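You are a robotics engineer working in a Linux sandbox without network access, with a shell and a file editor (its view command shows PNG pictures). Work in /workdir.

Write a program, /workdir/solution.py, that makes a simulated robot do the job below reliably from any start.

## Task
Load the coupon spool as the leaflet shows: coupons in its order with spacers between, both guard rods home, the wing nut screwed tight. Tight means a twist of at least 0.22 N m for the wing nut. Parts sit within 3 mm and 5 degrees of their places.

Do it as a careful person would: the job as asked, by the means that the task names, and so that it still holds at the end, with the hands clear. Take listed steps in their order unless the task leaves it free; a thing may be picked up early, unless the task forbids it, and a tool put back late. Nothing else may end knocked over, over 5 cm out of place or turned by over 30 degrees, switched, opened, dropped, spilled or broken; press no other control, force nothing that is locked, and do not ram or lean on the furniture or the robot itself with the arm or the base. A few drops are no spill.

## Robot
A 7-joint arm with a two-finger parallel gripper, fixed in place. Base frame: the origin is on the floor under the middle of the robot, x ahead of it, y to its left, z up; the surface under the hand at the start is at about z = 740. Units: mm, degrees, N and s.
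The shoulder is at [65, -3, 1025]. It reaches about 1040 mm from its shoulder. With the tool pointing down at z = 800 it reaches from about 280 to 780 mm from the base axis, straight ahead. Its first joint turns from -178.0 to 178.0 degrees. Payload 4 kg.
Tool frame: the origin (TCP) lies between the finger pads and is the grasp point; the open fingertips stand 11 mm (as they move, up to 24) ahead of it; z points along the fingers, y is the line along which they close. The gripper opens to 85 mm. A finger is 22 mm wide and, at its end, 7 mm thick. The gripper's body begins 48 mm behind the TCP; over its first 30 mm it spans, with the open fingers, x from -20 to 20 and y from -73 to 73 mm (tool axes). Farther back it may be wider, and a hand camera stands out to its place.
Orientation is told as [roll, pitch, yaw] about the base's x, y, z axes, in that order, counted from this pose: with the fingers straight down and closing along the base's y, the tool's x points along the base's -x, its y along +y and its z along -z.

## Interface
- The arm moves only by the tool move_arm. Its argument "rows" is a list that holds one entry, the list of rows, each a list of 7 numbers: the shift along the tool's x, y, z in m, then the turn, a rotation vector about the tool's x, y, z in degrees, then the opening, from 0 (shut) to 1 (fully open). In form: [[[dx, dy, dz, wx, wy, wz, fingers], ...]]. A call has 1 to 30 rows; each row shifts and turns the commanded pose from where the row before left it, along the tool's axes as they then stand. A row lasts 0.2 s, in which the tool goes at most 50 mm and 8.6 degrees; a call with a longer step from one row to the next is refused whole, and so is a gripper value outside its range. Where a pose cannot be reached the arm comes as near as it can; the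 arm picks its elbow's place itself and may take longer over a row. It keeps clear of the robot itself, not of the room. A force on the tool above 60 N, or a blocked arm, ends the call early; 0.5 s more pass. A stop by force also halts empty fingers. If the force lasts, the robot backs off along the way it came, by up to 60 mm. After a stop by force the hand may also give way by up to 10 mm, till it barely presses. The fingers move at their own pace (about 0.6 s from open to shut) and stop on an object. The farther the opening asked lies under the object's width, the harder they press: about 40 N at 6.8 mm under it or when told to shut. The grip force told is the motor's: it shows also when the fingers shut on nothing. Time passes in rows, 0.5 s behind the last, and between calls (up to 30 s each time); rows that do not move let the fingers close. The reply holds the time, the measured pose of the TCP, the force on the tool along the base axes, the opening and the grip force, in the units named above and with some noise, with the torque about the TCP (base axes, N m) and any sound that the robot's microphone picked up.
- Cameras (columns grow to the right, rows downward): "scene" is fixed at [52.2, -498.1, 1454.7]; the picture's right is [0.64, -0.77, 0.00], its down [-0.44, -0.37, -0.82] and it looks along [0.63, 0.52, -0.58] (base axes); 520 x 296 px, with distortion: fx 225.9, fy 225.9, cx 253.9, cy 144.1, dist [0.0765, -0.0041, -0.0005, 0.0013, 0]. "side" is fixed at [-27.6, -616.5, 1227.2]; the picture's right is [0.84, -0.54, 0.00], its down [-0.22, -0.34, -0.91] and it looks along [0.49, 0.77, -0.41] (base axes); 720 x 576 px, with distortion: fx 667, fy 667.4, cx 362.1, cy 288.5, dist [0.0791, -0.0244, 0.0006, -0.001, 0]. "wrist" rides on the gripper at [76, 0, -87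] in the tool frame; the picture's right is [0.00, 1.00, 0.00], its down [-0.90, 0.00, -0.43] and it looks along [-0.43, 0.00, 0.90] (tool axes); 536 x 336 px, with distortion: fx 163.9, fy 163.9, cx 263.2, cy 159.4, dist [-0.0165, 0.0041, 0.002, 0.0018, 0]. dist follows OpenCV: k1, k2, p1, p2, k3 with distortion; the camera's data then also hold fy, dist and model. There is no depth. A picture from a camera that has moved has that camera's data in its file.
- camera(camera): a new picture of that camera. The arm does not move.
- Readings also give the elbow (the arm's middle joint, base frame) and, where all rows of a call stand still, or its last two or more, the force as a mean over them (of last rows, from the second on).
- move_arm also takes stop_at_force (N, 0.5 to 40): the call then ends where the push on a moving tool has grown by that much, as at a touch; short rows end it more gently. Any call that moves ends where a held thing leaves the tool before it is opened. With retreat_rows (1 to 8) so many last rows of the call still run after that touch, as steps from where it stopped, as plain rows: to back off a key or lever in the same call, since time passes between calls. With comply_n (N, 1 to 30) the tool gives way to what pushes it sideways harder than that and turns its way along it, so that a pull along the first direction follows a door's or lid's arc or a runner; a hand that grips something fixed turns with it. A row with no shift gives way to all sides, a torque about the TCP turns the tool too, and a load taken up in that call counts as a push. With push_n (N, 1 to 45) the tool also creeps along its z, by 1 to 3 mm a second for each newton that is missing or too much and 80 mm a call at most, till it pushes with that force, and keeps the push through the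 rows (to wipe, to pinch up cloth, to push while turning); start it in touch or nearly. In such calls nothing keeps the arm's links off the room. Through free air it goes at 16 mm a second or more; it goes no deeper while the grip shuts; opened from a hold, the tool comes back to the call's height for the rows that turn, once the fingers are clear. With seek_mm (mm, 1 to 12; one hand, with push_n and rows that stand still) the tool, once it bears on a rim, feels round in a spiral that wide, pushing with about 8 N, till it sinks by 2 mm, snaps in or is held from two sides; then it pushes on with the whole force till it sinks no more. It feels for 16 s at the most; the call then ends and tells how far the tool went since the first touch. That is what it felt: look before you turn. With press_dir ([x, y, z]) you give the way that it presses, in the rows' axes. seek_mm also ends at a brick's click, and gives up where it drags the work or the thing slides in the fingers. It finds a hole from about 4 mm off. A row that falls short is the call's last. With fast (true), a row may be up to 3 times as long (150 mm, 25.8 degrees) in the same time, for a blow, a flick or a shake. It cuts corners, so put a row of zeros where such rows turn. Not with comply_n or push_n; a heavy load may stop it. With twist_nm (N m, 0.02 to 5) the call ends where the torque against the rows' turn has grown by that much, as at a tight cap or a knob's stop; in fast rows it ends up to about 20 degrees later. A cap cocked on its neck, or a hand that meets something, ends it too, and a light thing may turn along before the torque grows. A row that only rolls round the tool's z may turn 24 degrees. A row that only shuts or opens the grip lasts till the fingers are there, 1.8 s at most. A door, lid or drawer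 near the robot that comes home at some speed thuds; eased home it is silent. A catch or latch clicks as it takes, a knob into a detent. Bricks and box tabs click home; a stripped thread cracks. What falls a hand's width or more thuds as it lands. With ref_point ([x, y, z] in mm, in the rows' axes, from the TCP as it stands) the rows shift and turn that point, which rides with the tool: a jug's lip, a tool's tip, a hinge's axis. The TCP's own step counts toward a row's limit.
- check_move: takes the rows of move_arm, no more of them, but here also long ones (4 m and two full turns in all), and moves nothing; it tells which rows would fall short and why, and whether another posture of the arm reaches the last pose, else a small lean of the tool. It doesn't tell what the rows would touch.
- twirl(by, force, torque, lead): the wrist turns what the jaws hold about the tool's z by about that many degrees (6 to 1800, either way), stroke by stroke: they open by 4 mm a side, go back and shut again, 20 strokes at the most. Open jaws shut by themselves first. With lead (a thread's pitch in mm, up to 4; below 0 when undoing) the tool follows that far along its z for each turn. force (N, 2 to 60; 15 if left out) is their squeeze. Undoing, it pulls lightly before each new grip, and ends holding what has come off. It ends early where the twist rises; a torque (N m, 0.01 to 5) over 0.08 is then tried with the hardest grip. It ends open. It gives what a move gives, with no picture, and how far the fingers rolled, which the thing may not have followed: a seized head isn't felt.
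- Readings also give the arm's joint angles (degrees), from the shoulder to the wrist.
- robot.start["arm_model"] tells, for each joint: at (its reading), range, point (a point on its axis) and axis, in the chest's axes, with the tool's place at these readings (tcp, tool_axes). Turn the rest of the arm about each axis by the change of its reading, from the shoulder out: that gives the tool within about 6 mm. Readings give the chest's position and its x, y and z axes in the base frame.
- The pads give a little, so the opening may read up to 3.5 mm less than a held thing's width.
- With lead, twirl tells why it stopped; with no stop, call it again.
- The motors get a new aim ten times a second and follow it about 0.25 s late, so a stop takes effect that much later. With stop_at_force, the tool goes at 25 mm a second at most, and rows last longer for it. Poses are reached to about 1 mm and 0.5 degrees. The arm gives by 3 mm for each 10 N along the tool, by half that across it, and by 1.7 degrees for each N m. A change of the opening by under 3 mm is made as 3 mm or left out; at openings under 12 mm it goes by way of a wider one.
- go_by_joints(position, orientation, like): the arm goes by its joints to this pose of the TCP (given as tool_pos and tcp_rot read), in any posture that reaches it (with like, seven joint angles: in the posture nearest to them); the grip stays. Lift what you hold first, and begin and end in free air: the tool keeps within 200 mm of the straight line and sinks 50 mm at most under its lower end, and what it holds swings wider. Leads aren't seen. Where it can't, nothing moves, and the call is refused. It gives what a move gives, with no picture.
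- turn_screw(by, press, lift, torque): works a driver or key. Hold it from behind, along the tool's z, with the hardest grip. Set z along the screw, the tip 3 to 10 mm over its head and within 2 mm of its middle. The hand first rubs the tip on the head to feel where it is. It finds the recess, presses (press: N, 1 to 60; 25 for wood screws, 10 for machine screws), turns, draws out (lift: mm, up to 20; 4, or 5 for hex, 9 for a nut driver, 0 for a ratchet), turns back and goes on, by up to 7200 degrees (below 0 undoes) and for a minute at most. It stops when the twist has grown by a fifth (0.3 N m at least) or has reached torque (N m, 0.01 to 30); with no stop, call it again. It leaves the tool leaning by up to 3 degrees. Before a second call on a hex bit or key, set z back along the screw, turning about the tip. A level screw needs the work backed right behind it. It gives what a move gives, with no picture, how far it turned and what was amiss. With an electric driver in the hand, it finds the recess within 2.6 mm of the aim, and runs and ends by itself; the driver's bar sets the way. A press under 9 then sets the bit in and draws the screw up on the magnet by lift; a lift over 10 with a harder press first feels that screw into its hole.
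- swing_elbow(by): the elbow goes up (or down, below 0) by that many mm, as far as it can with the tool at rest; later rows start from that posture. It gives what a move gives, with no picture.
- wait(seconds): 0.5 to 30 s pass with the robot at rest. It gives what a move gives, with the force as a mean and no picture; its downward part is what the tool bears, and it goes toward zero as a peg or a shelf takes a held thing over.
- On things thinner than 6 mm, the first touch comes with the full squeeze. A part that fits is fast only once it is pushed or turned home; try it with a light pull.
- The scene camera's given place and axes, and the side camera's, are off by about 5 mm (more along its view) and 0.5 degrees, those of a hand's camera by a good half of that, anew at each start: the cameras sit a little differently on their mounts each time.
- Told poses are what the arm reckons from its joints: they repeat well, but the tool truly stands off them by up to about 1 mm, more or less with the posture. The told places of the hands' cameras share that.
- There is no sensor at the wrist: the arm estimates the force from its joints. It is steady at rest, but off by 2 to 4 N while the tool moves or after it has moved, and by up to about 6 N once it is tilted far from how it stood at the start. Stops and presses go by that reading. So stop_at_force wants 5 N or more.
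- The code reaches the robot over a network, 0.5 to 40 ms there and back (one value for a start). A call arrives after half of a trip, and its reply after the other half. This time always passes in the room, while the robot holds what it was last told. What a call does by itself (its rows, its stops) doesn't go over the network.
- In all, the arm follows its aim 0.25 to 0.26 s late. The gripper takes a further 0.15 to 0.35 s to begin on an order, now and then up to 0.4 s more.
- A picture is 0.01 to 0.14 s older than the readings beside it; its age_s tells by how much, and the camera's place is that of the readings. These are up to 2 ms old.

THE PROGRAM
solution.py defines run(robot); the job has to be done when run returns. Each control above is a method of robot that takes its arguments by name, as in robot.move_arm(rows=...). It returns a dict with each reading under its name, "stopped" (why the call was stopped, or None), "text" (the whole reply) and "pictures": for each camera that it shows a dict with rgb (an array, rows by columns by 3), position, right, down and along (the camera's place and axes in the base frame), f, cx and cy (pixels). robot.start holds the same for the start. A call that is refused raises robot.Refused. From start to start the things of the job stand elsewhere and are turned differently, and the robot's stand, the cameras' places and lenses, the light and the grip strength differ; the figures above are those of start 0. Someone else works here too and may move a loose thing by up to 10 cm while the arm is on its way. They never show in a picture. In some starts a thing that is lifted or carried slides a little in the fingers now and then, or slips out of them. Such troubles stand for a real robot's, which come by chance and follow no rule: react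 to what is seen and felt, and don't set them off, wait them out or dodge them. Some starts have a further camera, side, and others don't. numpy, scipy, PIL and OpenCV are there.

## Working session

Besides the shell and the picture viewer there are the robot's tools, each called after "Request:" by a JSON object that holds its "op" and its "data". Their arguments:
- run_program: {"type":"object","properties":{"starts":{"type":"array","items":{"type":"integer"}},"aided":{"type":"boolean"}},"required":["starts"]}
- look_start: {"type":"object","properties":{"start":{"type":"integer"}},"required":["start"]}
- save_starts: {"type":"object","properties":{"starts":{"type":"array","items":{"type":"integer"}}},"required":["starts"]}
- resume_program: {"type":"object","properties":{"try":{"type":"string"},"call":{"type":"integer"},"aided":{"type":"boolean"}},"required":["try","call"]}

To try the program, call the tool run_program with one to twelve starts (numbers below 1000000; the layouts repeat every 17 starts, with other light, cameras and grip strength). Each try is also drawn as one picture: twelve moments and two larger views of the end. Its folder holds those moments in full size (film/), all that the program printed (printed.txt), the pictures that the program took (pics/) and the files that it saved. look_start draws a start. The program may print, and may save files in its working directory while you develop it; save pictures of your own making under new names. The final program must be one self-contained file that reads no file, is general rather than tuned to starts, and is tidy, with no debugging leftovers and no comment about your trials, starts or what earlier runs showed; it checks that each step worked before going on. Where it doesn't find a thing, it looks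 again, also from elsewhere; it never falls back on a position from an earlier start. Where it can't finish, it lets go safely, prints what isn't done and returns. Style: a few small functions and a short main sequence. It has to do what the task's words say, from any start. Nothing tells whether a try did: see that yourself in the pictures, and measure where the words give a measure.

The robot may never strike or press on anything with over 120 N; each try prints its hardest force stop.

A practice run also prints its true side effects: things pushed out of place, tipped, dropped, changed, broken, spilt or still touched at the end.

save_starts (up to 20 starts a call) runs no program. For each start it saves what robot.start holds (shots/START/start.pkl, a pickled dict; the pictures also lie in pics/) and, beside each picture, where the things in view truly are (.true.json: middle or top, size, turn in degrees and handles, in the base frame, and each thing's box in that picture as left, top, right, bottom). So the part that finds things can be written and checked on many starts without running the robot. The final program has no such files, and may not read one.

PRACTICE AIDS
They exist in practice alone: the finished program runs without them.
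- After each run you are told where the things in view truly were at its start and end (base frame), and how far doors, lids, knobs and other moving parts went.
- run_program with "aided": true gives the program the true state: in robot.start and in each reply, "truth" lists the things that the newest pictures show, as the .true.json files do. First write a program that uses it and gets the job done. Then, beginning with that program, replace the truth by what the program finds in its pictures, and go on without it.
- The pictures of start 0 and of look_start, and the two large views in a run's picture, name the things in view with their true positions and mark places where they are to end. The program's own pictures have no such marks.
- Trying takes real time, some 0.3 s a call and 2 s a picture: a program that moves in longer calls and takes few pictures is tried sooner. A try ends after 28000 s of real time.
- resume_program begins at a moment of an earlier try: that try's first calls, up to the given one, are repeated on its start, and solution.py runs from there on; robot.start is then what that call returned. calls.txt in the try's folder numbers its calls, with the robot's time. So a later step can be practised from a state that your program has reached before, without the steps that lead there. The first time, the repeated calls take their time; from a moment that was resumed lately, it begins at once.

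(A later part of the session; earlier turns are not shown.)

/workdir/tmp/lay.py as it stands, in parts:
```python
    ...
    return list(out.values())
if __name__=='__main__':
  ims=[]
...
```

View /workdir/tmp/a.png

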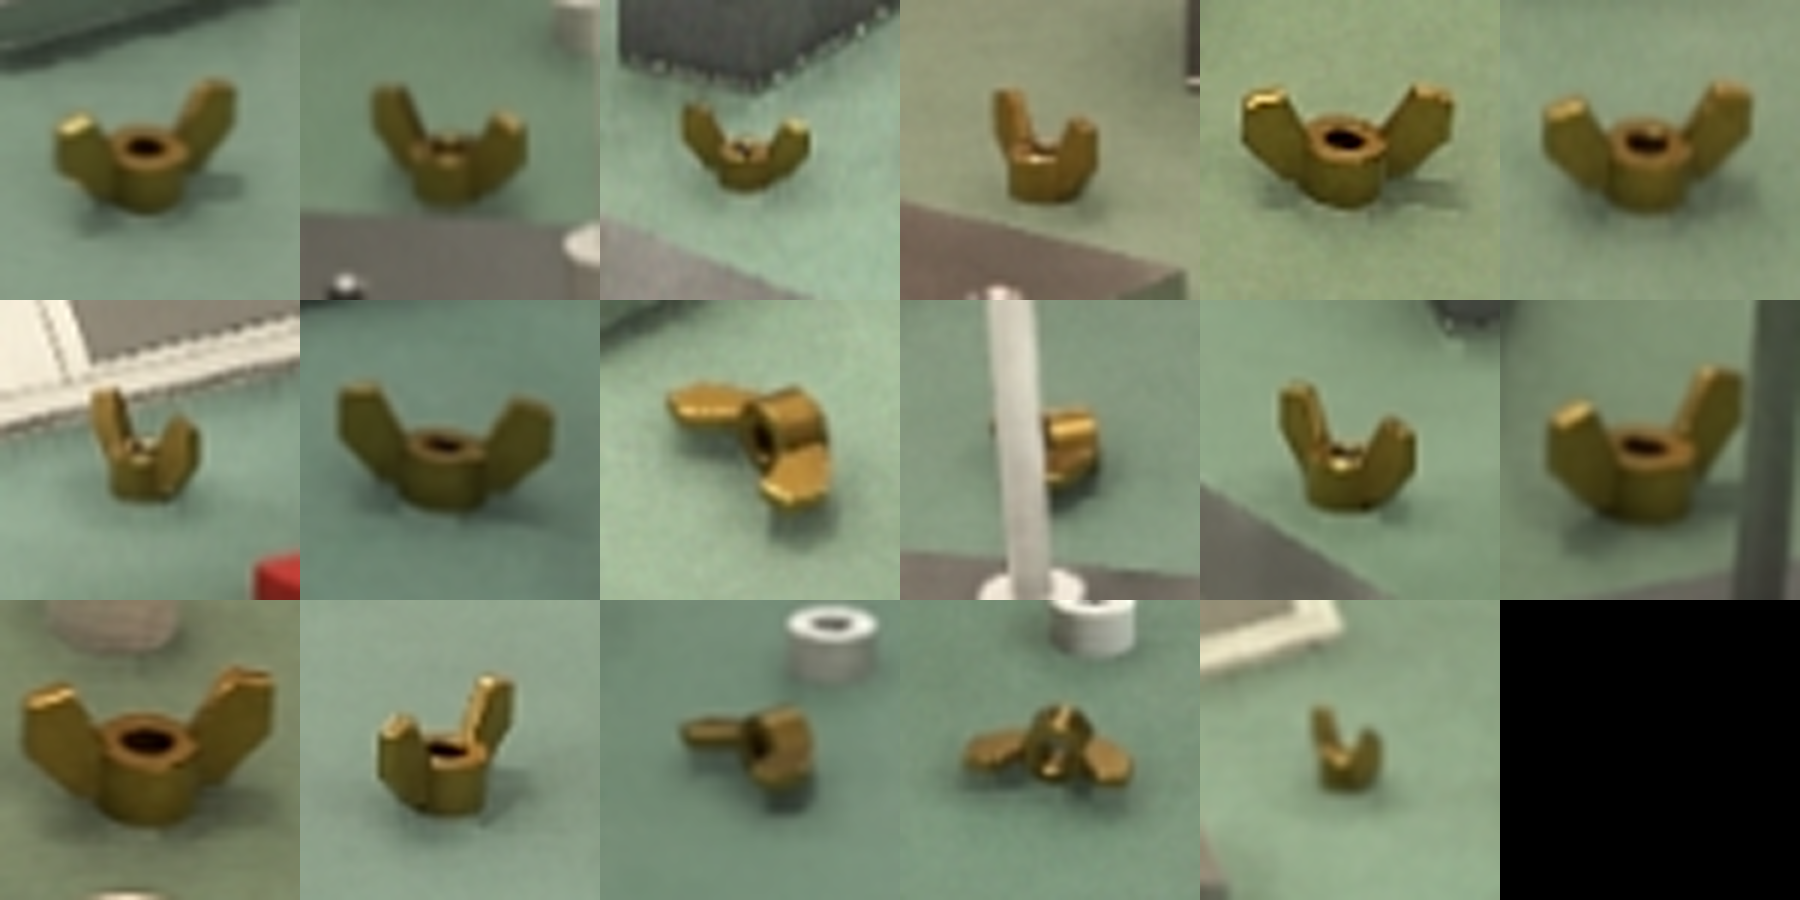

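```bash
cd /workdir; mkdir -p dev; cat > dev/base0.py <<'E'
import numpy as np, cv2, time, pickle
from scipy.spatial.transform import Rotation as Rot
DOWN=np.diag([-1.,1.,-1.])
def rot(yaw,lean=0.,side=0.):
    return Rot.from_euler('xyz',[side,-lean,yaw],degrees=True).as_matrix()@DOWN
class Arm:
    def __init__(s,robot):
        s.r=robot; s.last=robot.start; s.g=1.0
    @property
    def p(s): return np.array(s.last['tool_pos'],float)
    @property
    def R(s): return Rot.from_euler('xyz',s.last['tcp_rot'],degrees=True).as_matrix()@DOWN
    def rows(s,p,R,step=40,turn=8):
        p0,R0=s.p,s.R
        rv=Rot.from_matrix(R0.T@R).as_rotvec(degrees=True)
        n=max(1,int(np.ceil(max(np.linalg.norm(p-p0)/step,np.linalg.norm(rv)/turn))))
        out=[]
        for i in range(n):
            Ri=R0@Rot.from_rotvec(rv*i/n,degrees=True).as_matrix()
            out.append([*(Ri.T@(p-p0)/n/1000),*(rv/n),s.g])
        return [[float(v) for v in r] for r in out]
    def go(s,p,R=None,step=40,turn=8,**k):
        p=np.array(p,float); R=s.R if R is None else R
        rows=s.rows(p,R,step,turn)
        for i in range(0,len(rows),30):
            s.last=s.r.move_arm(rows=[rows[i:i+30]],**k)
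            if s.last['stopped']: print('STOP',s.last['stopped']);break
        return s.last
    def grip(s,mm):
        s.g=float(np.clip(mm/85,0,1))
        s.last=s.r.move_arm(rows=[[[0,0,0,0,0,0,s.g]]]); return s.last
    def pic(s,c='wrist'):
        return s.r.camera(camera=c)['pictures'][c]
def truth(robot,name):
    return [t for t in robot.start['truth'] if name in t['name']]
E
cat dev/base0.py > solution.py; cat >> solution.py <<'E'
def run(robot):
    a=Arm(robot)
    print(robot.start['truth'][:2])
    t=time.time()
    r=a.go([475,111,1000],rot(0)); print(time.time()-t, r['text'], list(r), list(r['pictures']))
    r=robot.camera(camera='wrist'); print(time.time()-t, r['text'], list(r), list(r['pictures']))
    a.go([475,111,915],rot(0)); a.pic()
    a.grip(0); print(a.last['text']);a.pic(); 
    a.grip(85)
    a.go([475,111,865],rot(0)); a.pic()
    a.go([475,111,950],rot(0))
    a.go([442,294,950],rot(0));a.pic()
    a.go([442,294,790],rot(0));a.pic()
    a.go([442,294,950],rot(0))
    a.go([302,62,950],rot(0));a.pic()
    a.go([302,62,770],rot(0));a.pic()
    a.go([302,62,950],rot(0))
    a.go([425,-26,950],rot(0));a.go([425,-26,790],rot(0));a.pic()
    a.go([425,-26,950],rot(0))
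    a.go([494,-150,950],rot(0));a.pic()
    a.go([494,-150,910],rot(0));a.pic()
    print(time.time()-t,a.last['text'])
    print(robot.check_move(rows=[[[-0.35,0,0,0,0,0,1]]]))
E
```

```text
(no output)
```

Request:
{"op": "run_program", "data": {"starts": [0], "aided": true}}

```text
start 0: the program ran to its end; ended at 30 s after 29 calls; force stops 0; side effects: none; picture: runs/003_start0/film.png
truly, at the start (base frame, mm): spool base middle [475.0, 111.0, 817.0], turned -95.0 degrees; copper disc coupon middle [442.0, 294.0, 764.0], turned 98.0 degrees; spool spacer middle [302.0, 62.0, 747.0], turned 104.0 degrees; scaled disc coupon middle [554.0, 397.0, 764.0], turned 98.0 degrees; spool spacer middle [364.0, 30.0, 747.0], turned 80.0 degrees; brass disc coupon middle [388.0, 373.0, 764.0], turned 98.0 degrees; spool spacer middle [283.0, -127.0, 747.0], turned 113.0 degrees; coated disc coupon middle [525.0, 305.0, 764.0], turned 98.0 degrees; spool spacer middle [288.0, -57.0, 747.0], turned 94.0 degrees; aluminium disc coupon middle [471.0, 385.0, 764.0], turned 98.0 degrees; spool spacer middle [424.0, -128.0, 747.0], turned -120.0 degrees; top bar middle [572.0, 23.0, 745.0], turned -94.0 degrees; guard rod middle [499.0, -121.0, 818.0], turned 80.0 degrees; guard rod middle [489.0, -180.0, 818.0], turned 80.0 degrees; wing nut middle [425.0, -26.0, 752.0], turned -6.0 degrees; coupon peg board middle [477.0, 342.0, 754.0], turned -82.0 degrees
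truly, at the end (base frame, mm): spool base middle [475.0, 111.0, 817.0], turned -95.0 degrees; copper disc coupon middle [442.0, 294.0, 764.0], turned 98.0 degrees; spool spacer middle [302.0, 62.0, 747.0], turned 104.0 degrees; scaled disc coupon middle [554.0, 397.0, 764.0], turned 98.0 degrees; spool spacer middle [364.0, 30.0, 747.0], turned 80.0 degrees; brass disc coupon middle [388.0, 373.0, 764.0], turned 98.0 degrees; spool spacer middle [283.0, -127.0, 747.0], turned 113.0 degrees; coated disc coupon middle [525.0, 305.0, 764.0], turned 98.0 degrees; spool spacer middle [288.0, -57.0, 747.0], turned 94.0 degrees; aluminium disc coupon middle [471.0, 385.0, 764.0], turned 98.0 degrees; spool spacer middle [424.0, -128.0, 747.0], turned -120.0 degrees; top bar middle [572.0, 23.0, 745.0], turned -94.0 degrees; guard rod middle [499.0, -121.0, 818.0], turned 80.0 degrees; guard rod middle [489.0, -180.0, 818.0], turned 80.0 degrees; wing nut middle [425.0, -26.0, 752.0], turned -6.0 degrees; rod holder middle [493.0, -149.0, 760.0], turned -100.0 degrees
nd (1 is at the shoulder); short by 116.0 mm and 0.0 degrees; no clear posture reaches the last pose from here; it does with the tool turned by [0.0, -30.0, 0.0] degrees about the base axes)', 'truth': [{'name': 'spool base', 'centre': [475.0, 111.0, 817.0], 'size': [160.0, 84.0, 155.0], 'yaw': -95.0, 'tilt': 0, 'foot_top_z': [740.0, 895.0]}, {'name': 'copper disc coupon', 'centre': [442.0, 294.0, 764.0], 'size': [48.0, 48.0, 5.0], 'yaw': 98.0, 'tilt': 0, 'foot_top_z': [762.0, 767.0]}, {'name': 'spool spacer', 'centre': [302.0, 62.0, 747.0], 'size': [23.0, 23.0, 14.0], 'yaw': 104.0, 'tilt': 0, 'foot_top_z': [740.0, 754.0]}, {'name': 'scaled disc coupon', 'centre': [554.0, 397.0, 764.0], 'size': [48.0, 48.0, 5.0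], 'yaw': 98.0, 'tilt': 0, 'foot_top_z': [762.0, 767.0]}, {'name': 'spool spacer', 'centre': [364.0, 30.0, 747.0], 'size': [23.0, 23.0, 14.0], 'yaw': 80.0, 'tilt': 0, 'foot_top_z': [740.0, 754.0]}, {'name': 'brass disc coupon', 'centre': [388.0, 373.0, 764.0], 'size': [48.0, 48.0, 5.0], 'yaw': 98.0, 'tilt': 0, 'foot_top_z': [762.0, 767.0]}, {'name': 'spool spacer', 'centre': [283.0, -127.0, 747.0], 'size': [23.0, 23.0, 14.0], 'yaw': 113.0, 'tilt': 0, 'foot_top_z': [740.0, 754.0]}, {'name': 'coated disc coupon', 'centre': [525.0, 305.0, 764.0], 'size': [48.0, 48.0, 5.0], 'yaw': 98.0, 'tilt': 0, 'foot_top_z': [762.0, 767.0]}, {'name': 'spool spacer', 'centre': [288.0, -57.0, 747.0], 'size': [23.0, 23.0, 14.0], 'yaw': 94.0, 'tilt': 0, 'foot_top_z': [740.0, 754.0]}, {'name': 'aluminium disc coupon', 'centre': [471.0, 385.0, 764.0], 'size': [48.0, 48.0, 5.0], 'yaw': 98.0, 'tilt': 0, 'foot_top_z': [762.0, 767.0]}, {'name': 'spool spacer', 'centre': [424.0, -128.0, 747.0], 'size': [23.0, 23.0, 14.0], 'yaw': -120.0, 'tilt': 0, 'foot_top_z': [740.0, 754.0]}, {'name': 'top bar', 'centre': [572.0, 23.0, 745.0], 'size': [152.0, 32.0, 10.0], 'yaw': -94.0, 'tilt': 0, 'foot_top_z': [740.0, 750.0]}, {'name': 'guard rod', 'centre': [499.0, -121.0, 818.0], 'size': [16.0, 16.0, 148.0], 'yaw': 80.0, 'tilt': 1, 'foot_top_z': [744.0, 892.0]}, {'name': 'guard rod', 'centre': [489.0, -180.0, 818.0], 'size': [16.0, 16.0, 148.0], 'yaw': 80.0, 'tilt': 1, 'foot_top_z': [744.0, 892.0]}, {'name': 'wing nut', 'centre': [425.0, -26.0, 752.0], 'size': [44.0, 18.0, 24.0], 'yaw': -6.0, 'tilt': 0, 'foot_top_z': [740.0, 764.0]}, {'name': 'rod holder', 'centre': [493.0, -149.0, 760.0], 'size': [110.0, 56.0, 40.0], 'yaw': -100.0, 'tilt': 0, 'foot_top_z': [740.0, 780.0]}], 'pictures': {}}
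```

```bash
cd /workdir; ls runs/003_start0 runs/003_start0/pics | head -80; cut -c1-700 runs/003_start0/printed.txt; cut -c1-200 runs/003_start0/calls.txt | head -40
```

```text
runs/003_start0:
calls.txt
film
film.png
pics
printed.txt
solution.py

runs/003_start0/pics:
000_scene.json
000_scene.png
000_side.json
000_side.png
000_wrist.json
000_wrist.png
002_wrist.json
002_wrist.png
004_wrist.json
004_wrist.png
007_wrist.json
007_wrist.png
010_wrist.json
010_wrist.png
014_wrist.json
014_wrist.png
016_wrist.json
016_wrist.png
020_wrist.json
020_wrist.png
022_wrist.json
022_wrist.png
027_wrist.json
027_wrist.png
031_wrist.json
031_wrist.png
033_wrist.json
033_wrist.png
[{'name': 'spool base', 'centre': [475.0, 111.0, 817.0], 'size': [160.0, 84.0, 155.0], 'yaw': -95.0, 'tilt': 0, 'foot_top_z': [740.0, 895.0]}, {'name': 'copper disc coupon', 'centre': [442.0, 294.0, 764.0], 'size': [48.0, 48.0, 5.0], 'yaw': 98.0, 'tilt': 0, 'foot_top_z': [762.0, 767.0]}]
1.1058738231658936 time: 2.3
tool_pos: [475.7, 109.8, 1000.1]
tcp_rot: [0.2, 0.2, 0.0]
wrist_force: [-0.6, 0.7, -0.6]
wrist_torque: [-0.11, -0.12, -0.06]
width: 85.2
grip_force: 0.1
joint angles: [24.2, 19.0, 13.5, 92.5, -4.9, 69.2, 170.3]
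elbow: [188.0, 52.1, 1422.0]
joints allow a turn about the tool's z of: [360.0, -10.0]
chest position: [-0.0, -0.1, 1024.8]
chest axes: [[1.0, 0.0, 0.0], [0.0, 1.0, 0.0], [0.0, 0.0, 1.0]] ['stopped', 'text', 'time', 'tool_pos', 'tcp_rot', 'wrist_force', 'wrist_torque', 'width', 'grip_force', 'joint angles', 'elbow', "joints allow a turn about the tool's z of", 'chest position', 'chest axes', 'truth', 'pictures'] []
1.619460105895996 taken ['stopped', 'text', 'taken', 'truth', 'pictures'] ['wrist']
time: 5.0
tool_pos: [474.7, 110.9, 914.7]
tcp_rot: [-0.4, -0.1, 0.0]
wrist_force: [-0.9, -1.8, -1.2]
mean force: [-0.7, -0.45, -1.21]
wrist_torque: [-0.09, -0.08, -0.04]
width: 7.5
grip_force: 39.7
joint angles: [21.4, 24.4, 8.9, 101.6, -4.0, 54.3, 169.0]
elbow: [224.9, 59.0, 1408.0]
joints allow a turn about the tool's z of: [360.0, -70.0]
chest position: [-0.0, -0.2, 1024.8]
chest axes: [[1.0, 0.0, 0.0], [0.0, 1.0, 0.0001], [0.0, -0.0001, 1.0]]
20.36321210861206 time: 30.3
tool_pos: [493.6, -151.2, 909.7]
tcp_rot: [0.1, 0.1, 0.0]
wrist_force: [-0.5, -0.6, -0.2]
wrist_torque: [0.14, 0.01, 0.03]
width: 85.2
grip_force: 0.1
joint angles: [-53.6, 41.2, -57.5, 94.4, 37.5, 65.8, 166.3]
elbow: [215.0, -225.1, 1345.0]
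joints allow a turn about the tool's z of: [360.0, -30.0]
chest position: [-0.0, -0.1, 1024.8]
chest axes: [[1.0, 0.0, 0.0], [0.0, 1.0, 0.0], [0.0, 0.0, 1.0]]
{'stopped': None, 'text': 'would fall short: row 1 (row 1: joint 7 at its end (1 is at the shoulder); short by 116.0 mm and 0.0 degrees; no clear posture reaches the last pose from here; it does with the tool turned by [0.0, -30.0, 0.0] degrees about the base axes)', 'would fall short': 'row 1 (row 1: joint 7 at its end (1 is at the shoulder); short by 116.0 mm and 0.0 degrees; no clear posture reaches the last pose from here; it does with the tool turned by [0.0, -30.0, 0.0] degrees about the base axes)', 'truth': [{'name': 'spool base', 'centre': [475.0, 111.0, 817.0], 'size': [160.0, 84.0, 155.0], 'yaw': -95.0, 'tilt': 0, 'foot_top_z': [740.0, 895.0]}, {'name': 'copper disc coupon', 'cent
1 2.3 s move_arm
2 2.4 s camera
3 3.5 s move_arm
4 3.5 s camera
5 5.0 s move_arm
6 5.1 s camera
7 6.6 s move_arm
8 7.5 s move_arm
9 7.5 s camera
10 8.8 s move_arm
11 11.1 s move_arm
12 11.1 s camera
13 12.6 s move_arm
14 12.6 s camera
15 14.9 s move_arm
16 17.0 s move_arm
17 17.0 s camera
18 18.5 s move_arm
19 18.5 s camera
20 20.1 s move_arm
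21 22.1 s move_arm
22 24.4 s move_arm
23 24.4 s camera
24 26.5 s move_arm
25 28.6 s move_arm
26 28.6 s camera
27 30.3 s move_arm
28 30.3 s camera
29 30.3 s check_move
```

```bash
cd /workdir; cat > dev/mont.py <<'E'
import sys,cv2,numpy as np,glob
def mont(files,out='tmp/a.png',cols=2,scale=1.75,crop=None,label=True):
    ims=[]
    for f in files:
        im=cv2.imread(f) if isinstance(f,str) else f
        if crop: im=im[crop[1]:crop[3],crop[0]:crop[2]]
        im=cv2.resize(im,None,fx=scale,fy=scale,interpolation=cv2.INTER_CUBIC)
        if label and isinstance(f,str): cv2.putText(im,f.split('/')[-1][:-4],(4,16),0,.5,(0,255,255),1)
        ims.append(im)
    h=max(i.shape[0] for i in ims);w=max(i.shape[1] for i in ims)
    ims=[cv2.copyMakeBorder(i,0,h-i.shape[0],0,w-i.shape[1],0) for i in ims]
    while len(ims)%cols: ims.append(ims[0]*0)
    cv2.imwrite(out,np.vstack([np.hstack(ims[i:i+cols]) for i in range(0,len(ims),cols)]))
if __name__=='__main__':
    # mont.py dir cols scale crop(or -) n1 n2 ...
    d,cols,scale,crop=sys.argv[1:5]
    fs=[]
    for n in sys.argv[5:]:
        fs+=sorted(glob.glob(f'{d}/pics/{int(n):03d}_*.png')) if n.isdigit() else sorted(glob.glob(f'{d}/{n}'))
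    mont(fs,cols=int(cols),scale=float(scale),crop=None if crop=='-' else [int(v) for v in crop.split(',')])
E
python3 dev/mont.py runs/003_start0 2 1.75 - 2 4 7 10 14 16
```

```text
(no output)
```

View /workdir/tmp/a.png

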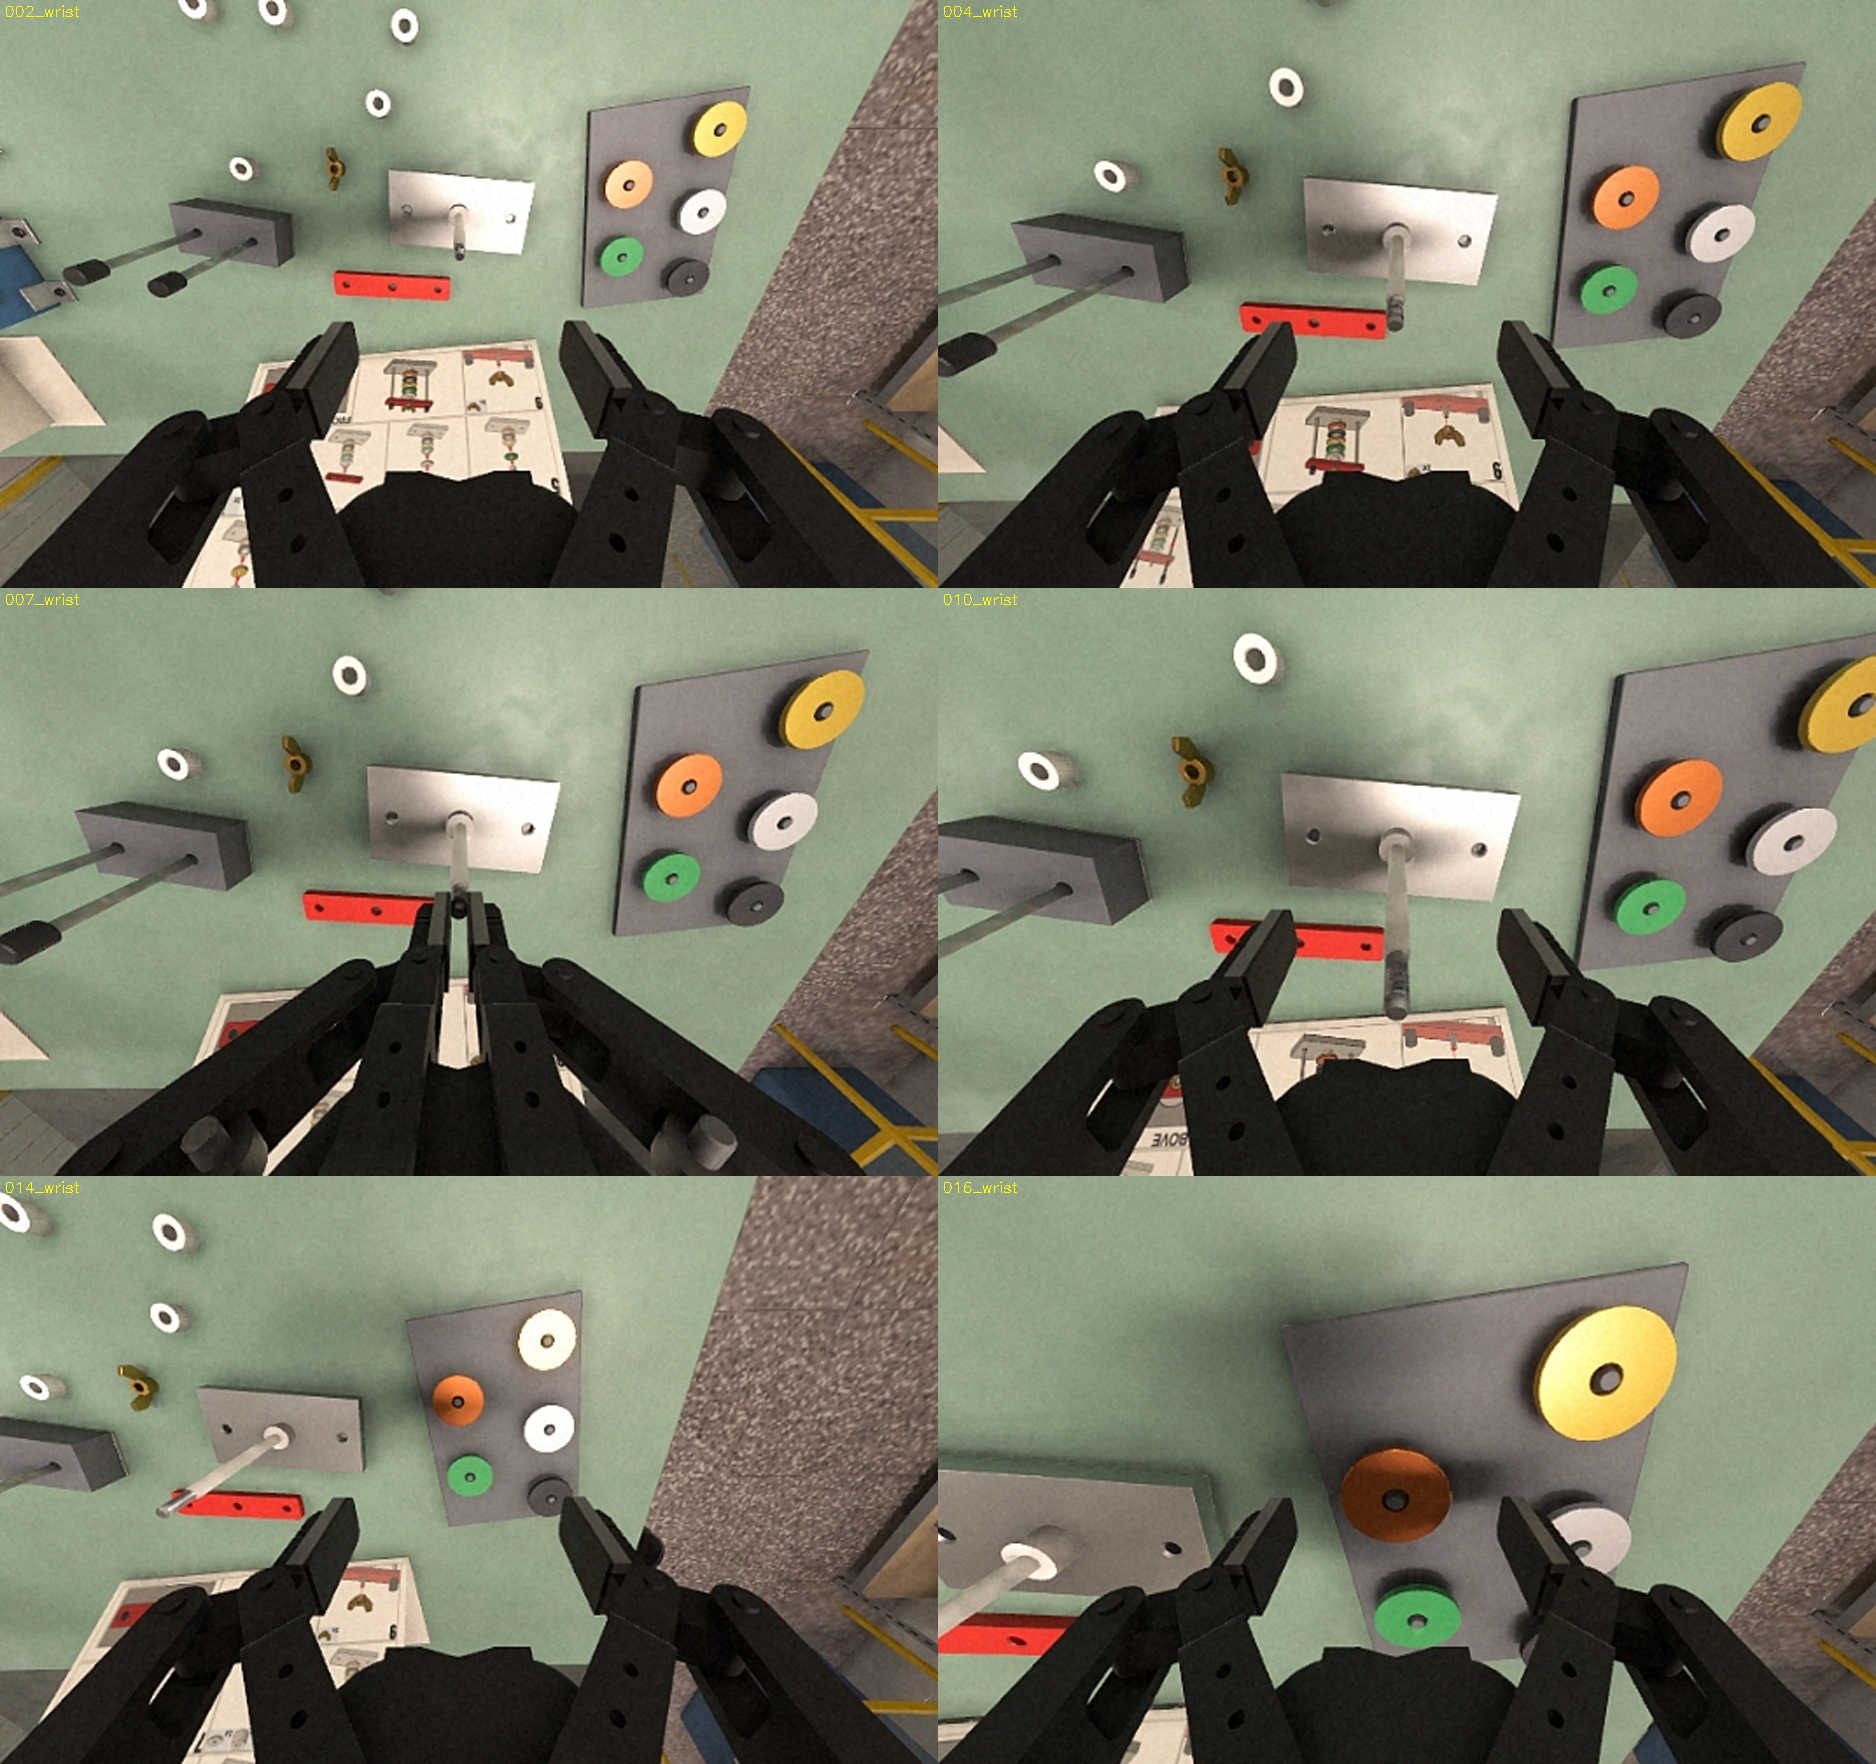

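```bash
cd /workdir; python3 dev/mont.py runs/003_start0 3 3 160,100,370,300 10 16 22 27 31 33
```

```text
(no output)
```

View /workdir/tmp/a.png

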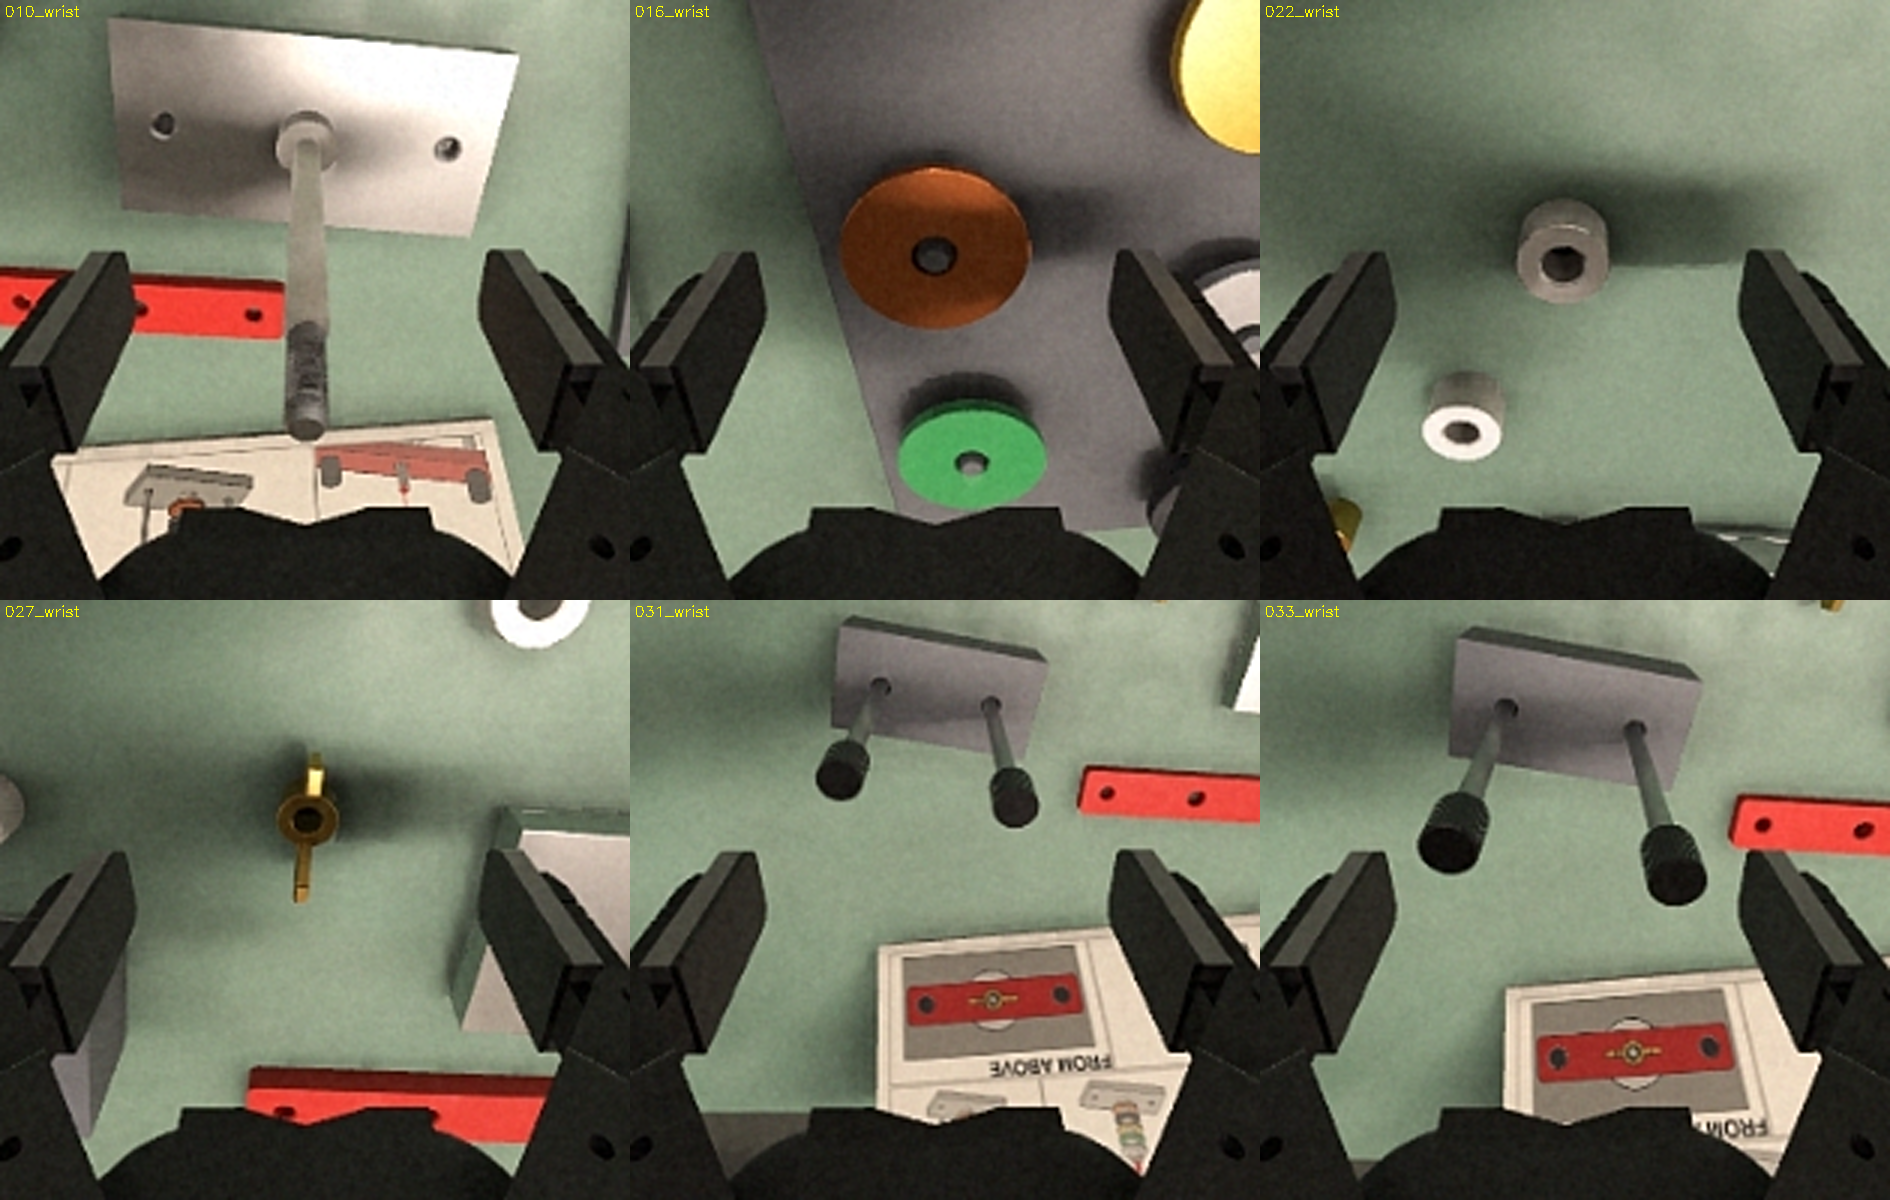

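```bash
cd /workdir; cat > dev/base0.py <<'E'
import numpy as np, cv2, time, pickle
from scipy.spatial.transform import Rotation as Rot
DOWN=np.diag([-1.,1.,-1.])
AX=np.array([60.,0.])
def frame(h,lean=0.):
    return Rot.from_euler('ZY',[h,-lean],degrees=True).as_matrix()@np.diag([1.,-1.,-1.])
def az(p): return np.degrees(np.arctan2(p[1]-AX[1],p[0]-AX[0]))
class Arm:
    def __init__(s,robot):
        s.r=robot; s.last=robot.start; s.g=1.0; s.log=[]
        s.spin=180-az(s.p) if s.last['joint angles'][6]>0 else -180-az(s.p); s.lean=0
    @property
    def p(s): return np.array(s.last['tool_pos'],float)
    @property
    def R(s): return Rot.from_euler('xyz',s.last['tcp_rot'],degrees=True).as_matrix()@DOWN
    def go(s,p,spin=None,lean=None,h=None,step=40,turn=8,still=0,**k):
        p=np.array(p,float)
        if h is not None: spin=(h-az(p)+180)%360-180
        spin=s.spin if spin is None else spin; lean=s.lean if lean is None else lean
        pol=lambda p:[np.hypot(*(p[:2]-AX)),az(p),p[2]]
        a=np.array([*pol(s.p),s.spin,s.lean]);b=np.array([*pol(p),spin,lean]);d=b-a
        n=max(1,int(np.ceil(max(np.linalg.norm([d[0],np.radians(d[1])*max(a[0],b[0]),d[2]])/step,np.hypot(d[1]+d[3],d[4])/turn))))
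        p0,R0=s.p,s.R; rows=[]
        for i in range(1,n+1):
            q=a+d*i/n
            p1=np.array([AX[0]+q[0]*np.cos(np.radians(q[1])),AX[1]+q[0]*np.sin(np.radians(q[1])),q[2]]);R1=frame(q[1]+q[3],q[4])
            rows.append([float(v) for v in [*(R0.T@(p1-p0)/1000),*Rot.from_matrix(R0.T@R1).as_rotvec(degrees=True),s.g]])
            p0,R0=p1,R1
        rows+=[[0,0,0,0,0,0,s.g]]*still
        for i in range(0,len(rows),30):
            s.last=s.r.move_arm(rows=[rows[i:i+30]],**k)
            if s.last['stopped']: print('STOP',s.last['stopped']);break
        s.spin,s.lean=spin,lean; s.aim=(p0,R0)
        return s.last
    def err(s,t=''):
        print(t,'err',np.round(s.p-s.aim[0],1),np.round(Rot.from_matrix(s.R@s.aim[1].T).as_rotvec(degrees=True),2),s.last['joint angles'],s.last['wrist_force'],s.last['time'])
    def grip(s,mm):
        s.g=float(np.clip(mm/85,0,1))
        s.last=s.r.move_arm(rows=[[[0,0,0,0,0,0,s.g]]]); return s.last
    def wait(s,t=.5): s.last=s.r.wait(seconds=t)
    def pic(s,tag='',c='wrist'):
        p=s.r.camera(camera=c)['pictures'][c]
        s.log.append(dict(tag=tag,pic=p,p=s.p,R=s.R,width=s.last['width']))
        return p
def truth(robot,name):
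    return [t for t in robot.start['truth'] if name in t['name']]
def polar(r,a,z): return [AX[0]+r*np.cos(np.radians(a)),AX[1]+r*np.sin(np.radians(a)),z]
E
cat dev/base0.py > solution.py; cat >> solution.py <<'E'
def run(robot):
    a=Arm(robot)
    def view(tag,*x,**k):
        a.go(*x,**k); a.err(tag); a.wait(); a.err('   '); a.pic(tag)
    for r,z,sp in [(430,1020,150),(520,1020,0)]:
        for A in ([60,25,-10] if sp else [-10,25,60]):
            view('survey',polar(r,A,z),sp)
    b=truth(robot,'spool base')[0]['centre']
    for sp in (0,-75,-150,75,150):
        view('base',[b[0],b[1],930],sp)
    for sp in (150,75,0,-75,-150):
        view('baselow',[b[0],b[1],872],sp)
    a.go([b[0],b[1],950],-90)
    c=truth(robot,'alumin')[0]['centre']
    a.go([c[0],c[1],950],-90)
    for sp in (-150,-75,0,75,150):
        view('coupon',[c[0],c[1],800],sp)
    a.go([c[0],c[1],950],90)
    for n in ('spacer','top bar','wing'):
        c=truth(robot,n)[0]['centre']
        a.go([c[0],c[1],950],150)
        if n=='top bar': view(n,[c[0],c[1],900],150);view(n,[c[0],c[1],900],90)
        else: view(n,[c[0],c[1],850],150); view(n,[c[0],c[1],780],150); view(n,[c[0],c[1],780],120)
        a.go([c[0],c[1],950],150)
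    c=truth(robot,'guard')[0]['centre']
    for sp in (150,75,0):
        view('rod',[c[0],c[1],930],sp)
    pickle.dump((a.log,robot.start['truth']),open('log.pkl','wb'))
E
```

```text
(no output)
```

Request:
{"op": "run_program", "data": {"starts": [0], "aided": true}}

```text
start 0: the program ran to its end; ended at 123 s after 105 calls; force stops 0; side effects: none; picture: runs/004_start0/film.png
truly, at the start (base frame, mm): spool base middle [475.0, 111.0, 817.0], turned -95.0 degrees; copper disc coupon middle [442.0, 294.0, 764.0], turned 98.0 degrees; spool spacer middle [302.0, 62.0, 747.0], turned 104.0 degrees; scaled disc coupon middle [554.0, 397.0, 764.0], turned 98.0 degrees; spool spacer middle [364.0, 30.0, 747.0], turned 80.0 degrees; brass disc coupon middle [388.0, 373.0, 764.0], turned 98.0 degrees; spool spacer middle [283.0, -127.0, 747.0], turned 113.0 degrees; coated disc coupon middle [525.0, 305.0, 764.0], turned 98.0 degrees; spool spacer middle [288.0, -57.0, 747.0], turned 94.0 degrees; aluminium disc coupon middle [471.0, 385.0, 764.0], turned 98.0 degrees; spool spacer middle [424.0, -128.0, 747.0], turned -120.0 degrees; top bar middle [572.0, 23.0, 745.0], turned -94.0 degrees; guard rod middle [499.0, -121.0, 818.0], turned 80.0 degrees; guard rod middle [489.0, -180.0, 818.0], turned 80.0 degrees; wing nut middle [425.0, -26.0, 752.0], turned -6.0 degrees; coupon peg board middle [477.0, 342.0, 754.0], turned -82.0 degrees
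truly, at the end (base frame, mm): spool base middle [475.0, 111.0, 817.0], turned -95.0 degrees; copper disc coupon middle [442.0, 294.0, 764.0], turned 98.0 degrees; spool spacer middle [302.0, 62.0, 747.0], turned 104.0 degrees; scaled disc coupon middle [554.0, 397.0, 764.0], turned 98.0 degrees; spool spacer middle [364.0, 30.0, 747.0], turned 80.0 degrees; brass disc coupon middle [388.0, 373.0, 764.0], turned 98.0 degrees; spool spacer middle [283.0, -127.0, 747.0], turned 113.0 degrees; coated disc coupon middle [525.0, 305.0, 764.0], turned 98.0 degrees; spool spacer middle [288.0, -57.0, 747.0], turned 94.0 degrees; aluminium disc coupon middle [471.0, 385.0, 764.0], turned 98.0 degrees; spool spacer middle [424.0, -128.0, 747.0], turned -120.0 degrees; top bar middle [572.0, 23.0, 745.0], turned -94.0 degrees; guard rod middle [499.0, -121.0, 818.0], turned 80.0 degrees; guard rod middle [489.0, -180.0, 818.0], turned 80.0 degrees; wing nut middle [425.0, -26.0, 752.0], turned -6.0 degrees; rod holder middle [493.0, -149.0, 760.0], turned -100.0 degrees
 err [ 0.7 -0.4  0. ] [ 0.01  0.41 -0.37] [38.4, 14.3, 29.4, 138.0, -13.9, 30.6, 166.3] [-0.2, -0.4, 0.8] 88.1
    err [ 0.6 -0.4  0.1] [ 0.08  0.29 -0.37] [38.3, 14.2, 29.3, 138.1, -14.0, 30.5, 166.4] [-0.4, -0.4, -0.1] 89.1
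spacer err [-0.1 -0.1 -0.1] [-0.41  0.01  0.13] [20.4, 27.3, 7.6, 142.5, -16.4, 10.9, 166.9] [0.7, 0.7, -0.3] 90.0
    err [-0.2 -0.1  0.1] [-0.32 -0.02  0.13] [20.0, 27.3, 7.2, 142.5, -16.2, 10.8, 166.9] [0.9, 0.7, 0.2] 91.1
spacer err [-0.2  0.6 -0.3] [ 0.07 -0.21  0.03] [21.5, 27.3, 9.5, 142.8, -24.0, 10.9, 145.0] [0.1, -1.2, -0.7] 92.4
    err [ 0.   0.5 -0.2] [ 0.14 -0.28  0.23] [21.4, 27.2, 9.5, 142.8, -24.0, 10.9, 145.2] [-0.1, -1.2, -0.6] 93.4
top bar err [-0.3  0.3  0.1] [-0.   -0.22  0.03] [15.7, 35.7, 21.8, 86.5, -14.4, 60.4, 162.0] [-0.4, -0.7, -0.9] 98.0
    err [-0.5 -0.1  0.3] [-0.05 -0.31  0.03] [15.7, 35.6, 21.8, 86.5, -14.3, 60.3, 162.0] [0.3, -1.0, -0.8] 99.0
top bar err [-0.1 -0.   0.1] [ 0.2   0.11 -0.57] [24.7, 38.6, 37.9, 86.4, -25.4, 63.9, 110.5] [-0.7, -0.2, -0.8] 101.2
    err [-0.2  0.5  0.3] [ 0.1   0.1  -0.37] [24.7, 38.5, 37.8, 86.4, -25.3, 63.8, 110.6] [0.1, -0.5, -0.9] 102.2
wing err [-0.5 -0.3 -0.4] [-0.14  0.33 -0.23] [10.5, 25.0, 19.5, 118.3, -12.7, 39.0, 163.0] [0.7, -0.6, -0.4] 107.0
    err [-0.3 -0.2  0.1] [-0.05  0.28 -0.23] [10.5, 24.9, 19.5, 118.3, -12.7, 39.0, 163.0] [0.4, -0.4, -0.2] 108.0
wing err [-0.2 -0.2 -0.7] [-0.22  0.39 -0.12] [0.6, 33.9, 6.6, 121.3, -8.0, 25.6, 157.9] [0.2, -0.5, 1.0] 108.9
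    err [-0.2 -0.1 -0.3] [-0.19  0.25 -0.23] [0.6, 33.8, 6.6, 121.4, -8.1, 25.5, 158.0] [0.3, -0.7, 1.2] 109.9
wing err [-0.1  0.3 -0.2] [ 0.13 -0.05  0.27] [5.2, 34.0, 13.0, 121.8, -17.0, 25.9, 137.3] [0.7, -0.6, 0.0] 111.3
    err [ 0.1  0.2 -0.1] [ 0.13 -0.05  0.37] [5.1, 33.9, 12.9, 121.8, -17.0, 25.9, 137.4] [0.7, -0.5, 0.0] 112.3
rod err [ 0.9 -0.7 -0.7] [ 0.28 -0.    0.11] [-4.0, 26.8, 17.2, 95.2, -9.2, 59.5, 158.9] [-0.4, 0.3, -1.0] 115.3
    err [ 0.5 -0.2  0.2] [ 0.07 -0.21  0.11] [-3.8, 26.5, 17.3, 95.4, -9.1, 59.3, 158.7] [-0.4, 0.2, -1.0] 116.3
rod err [ 0.4 -0.2  0. ] [ 0.1   0.17 -0.19] [8.0, 28.9, 35.3, 95.5, -18.6, 61.7, 92.3] [0.3, 0.0, -0.2] 118.8
    err [ 0.5 -0.1  0. ] [ 0.1   0.17 -0.09] [8.0, 28.9, 35.3, 95.5, -18.6, 61.7, 92.4] [0.3, 0.0, -0.4] 119.8
rod err [-0.3 -0.2 -0.5] [-0.12 -0.07 -0.09] [19.6, 34.0, 55.1, 96.4, -30.1, 65.7, 28.2] [0.5, 0.0, -1.2] 122.4
    err [-0.2  0.2  0. ] [-0.12 -0.07  0.11] [19.6, 33.9, 55.0, 96.4, -30.1, 65.7, 28.4] [0.5, -0.1, -1.2] 123.4
```

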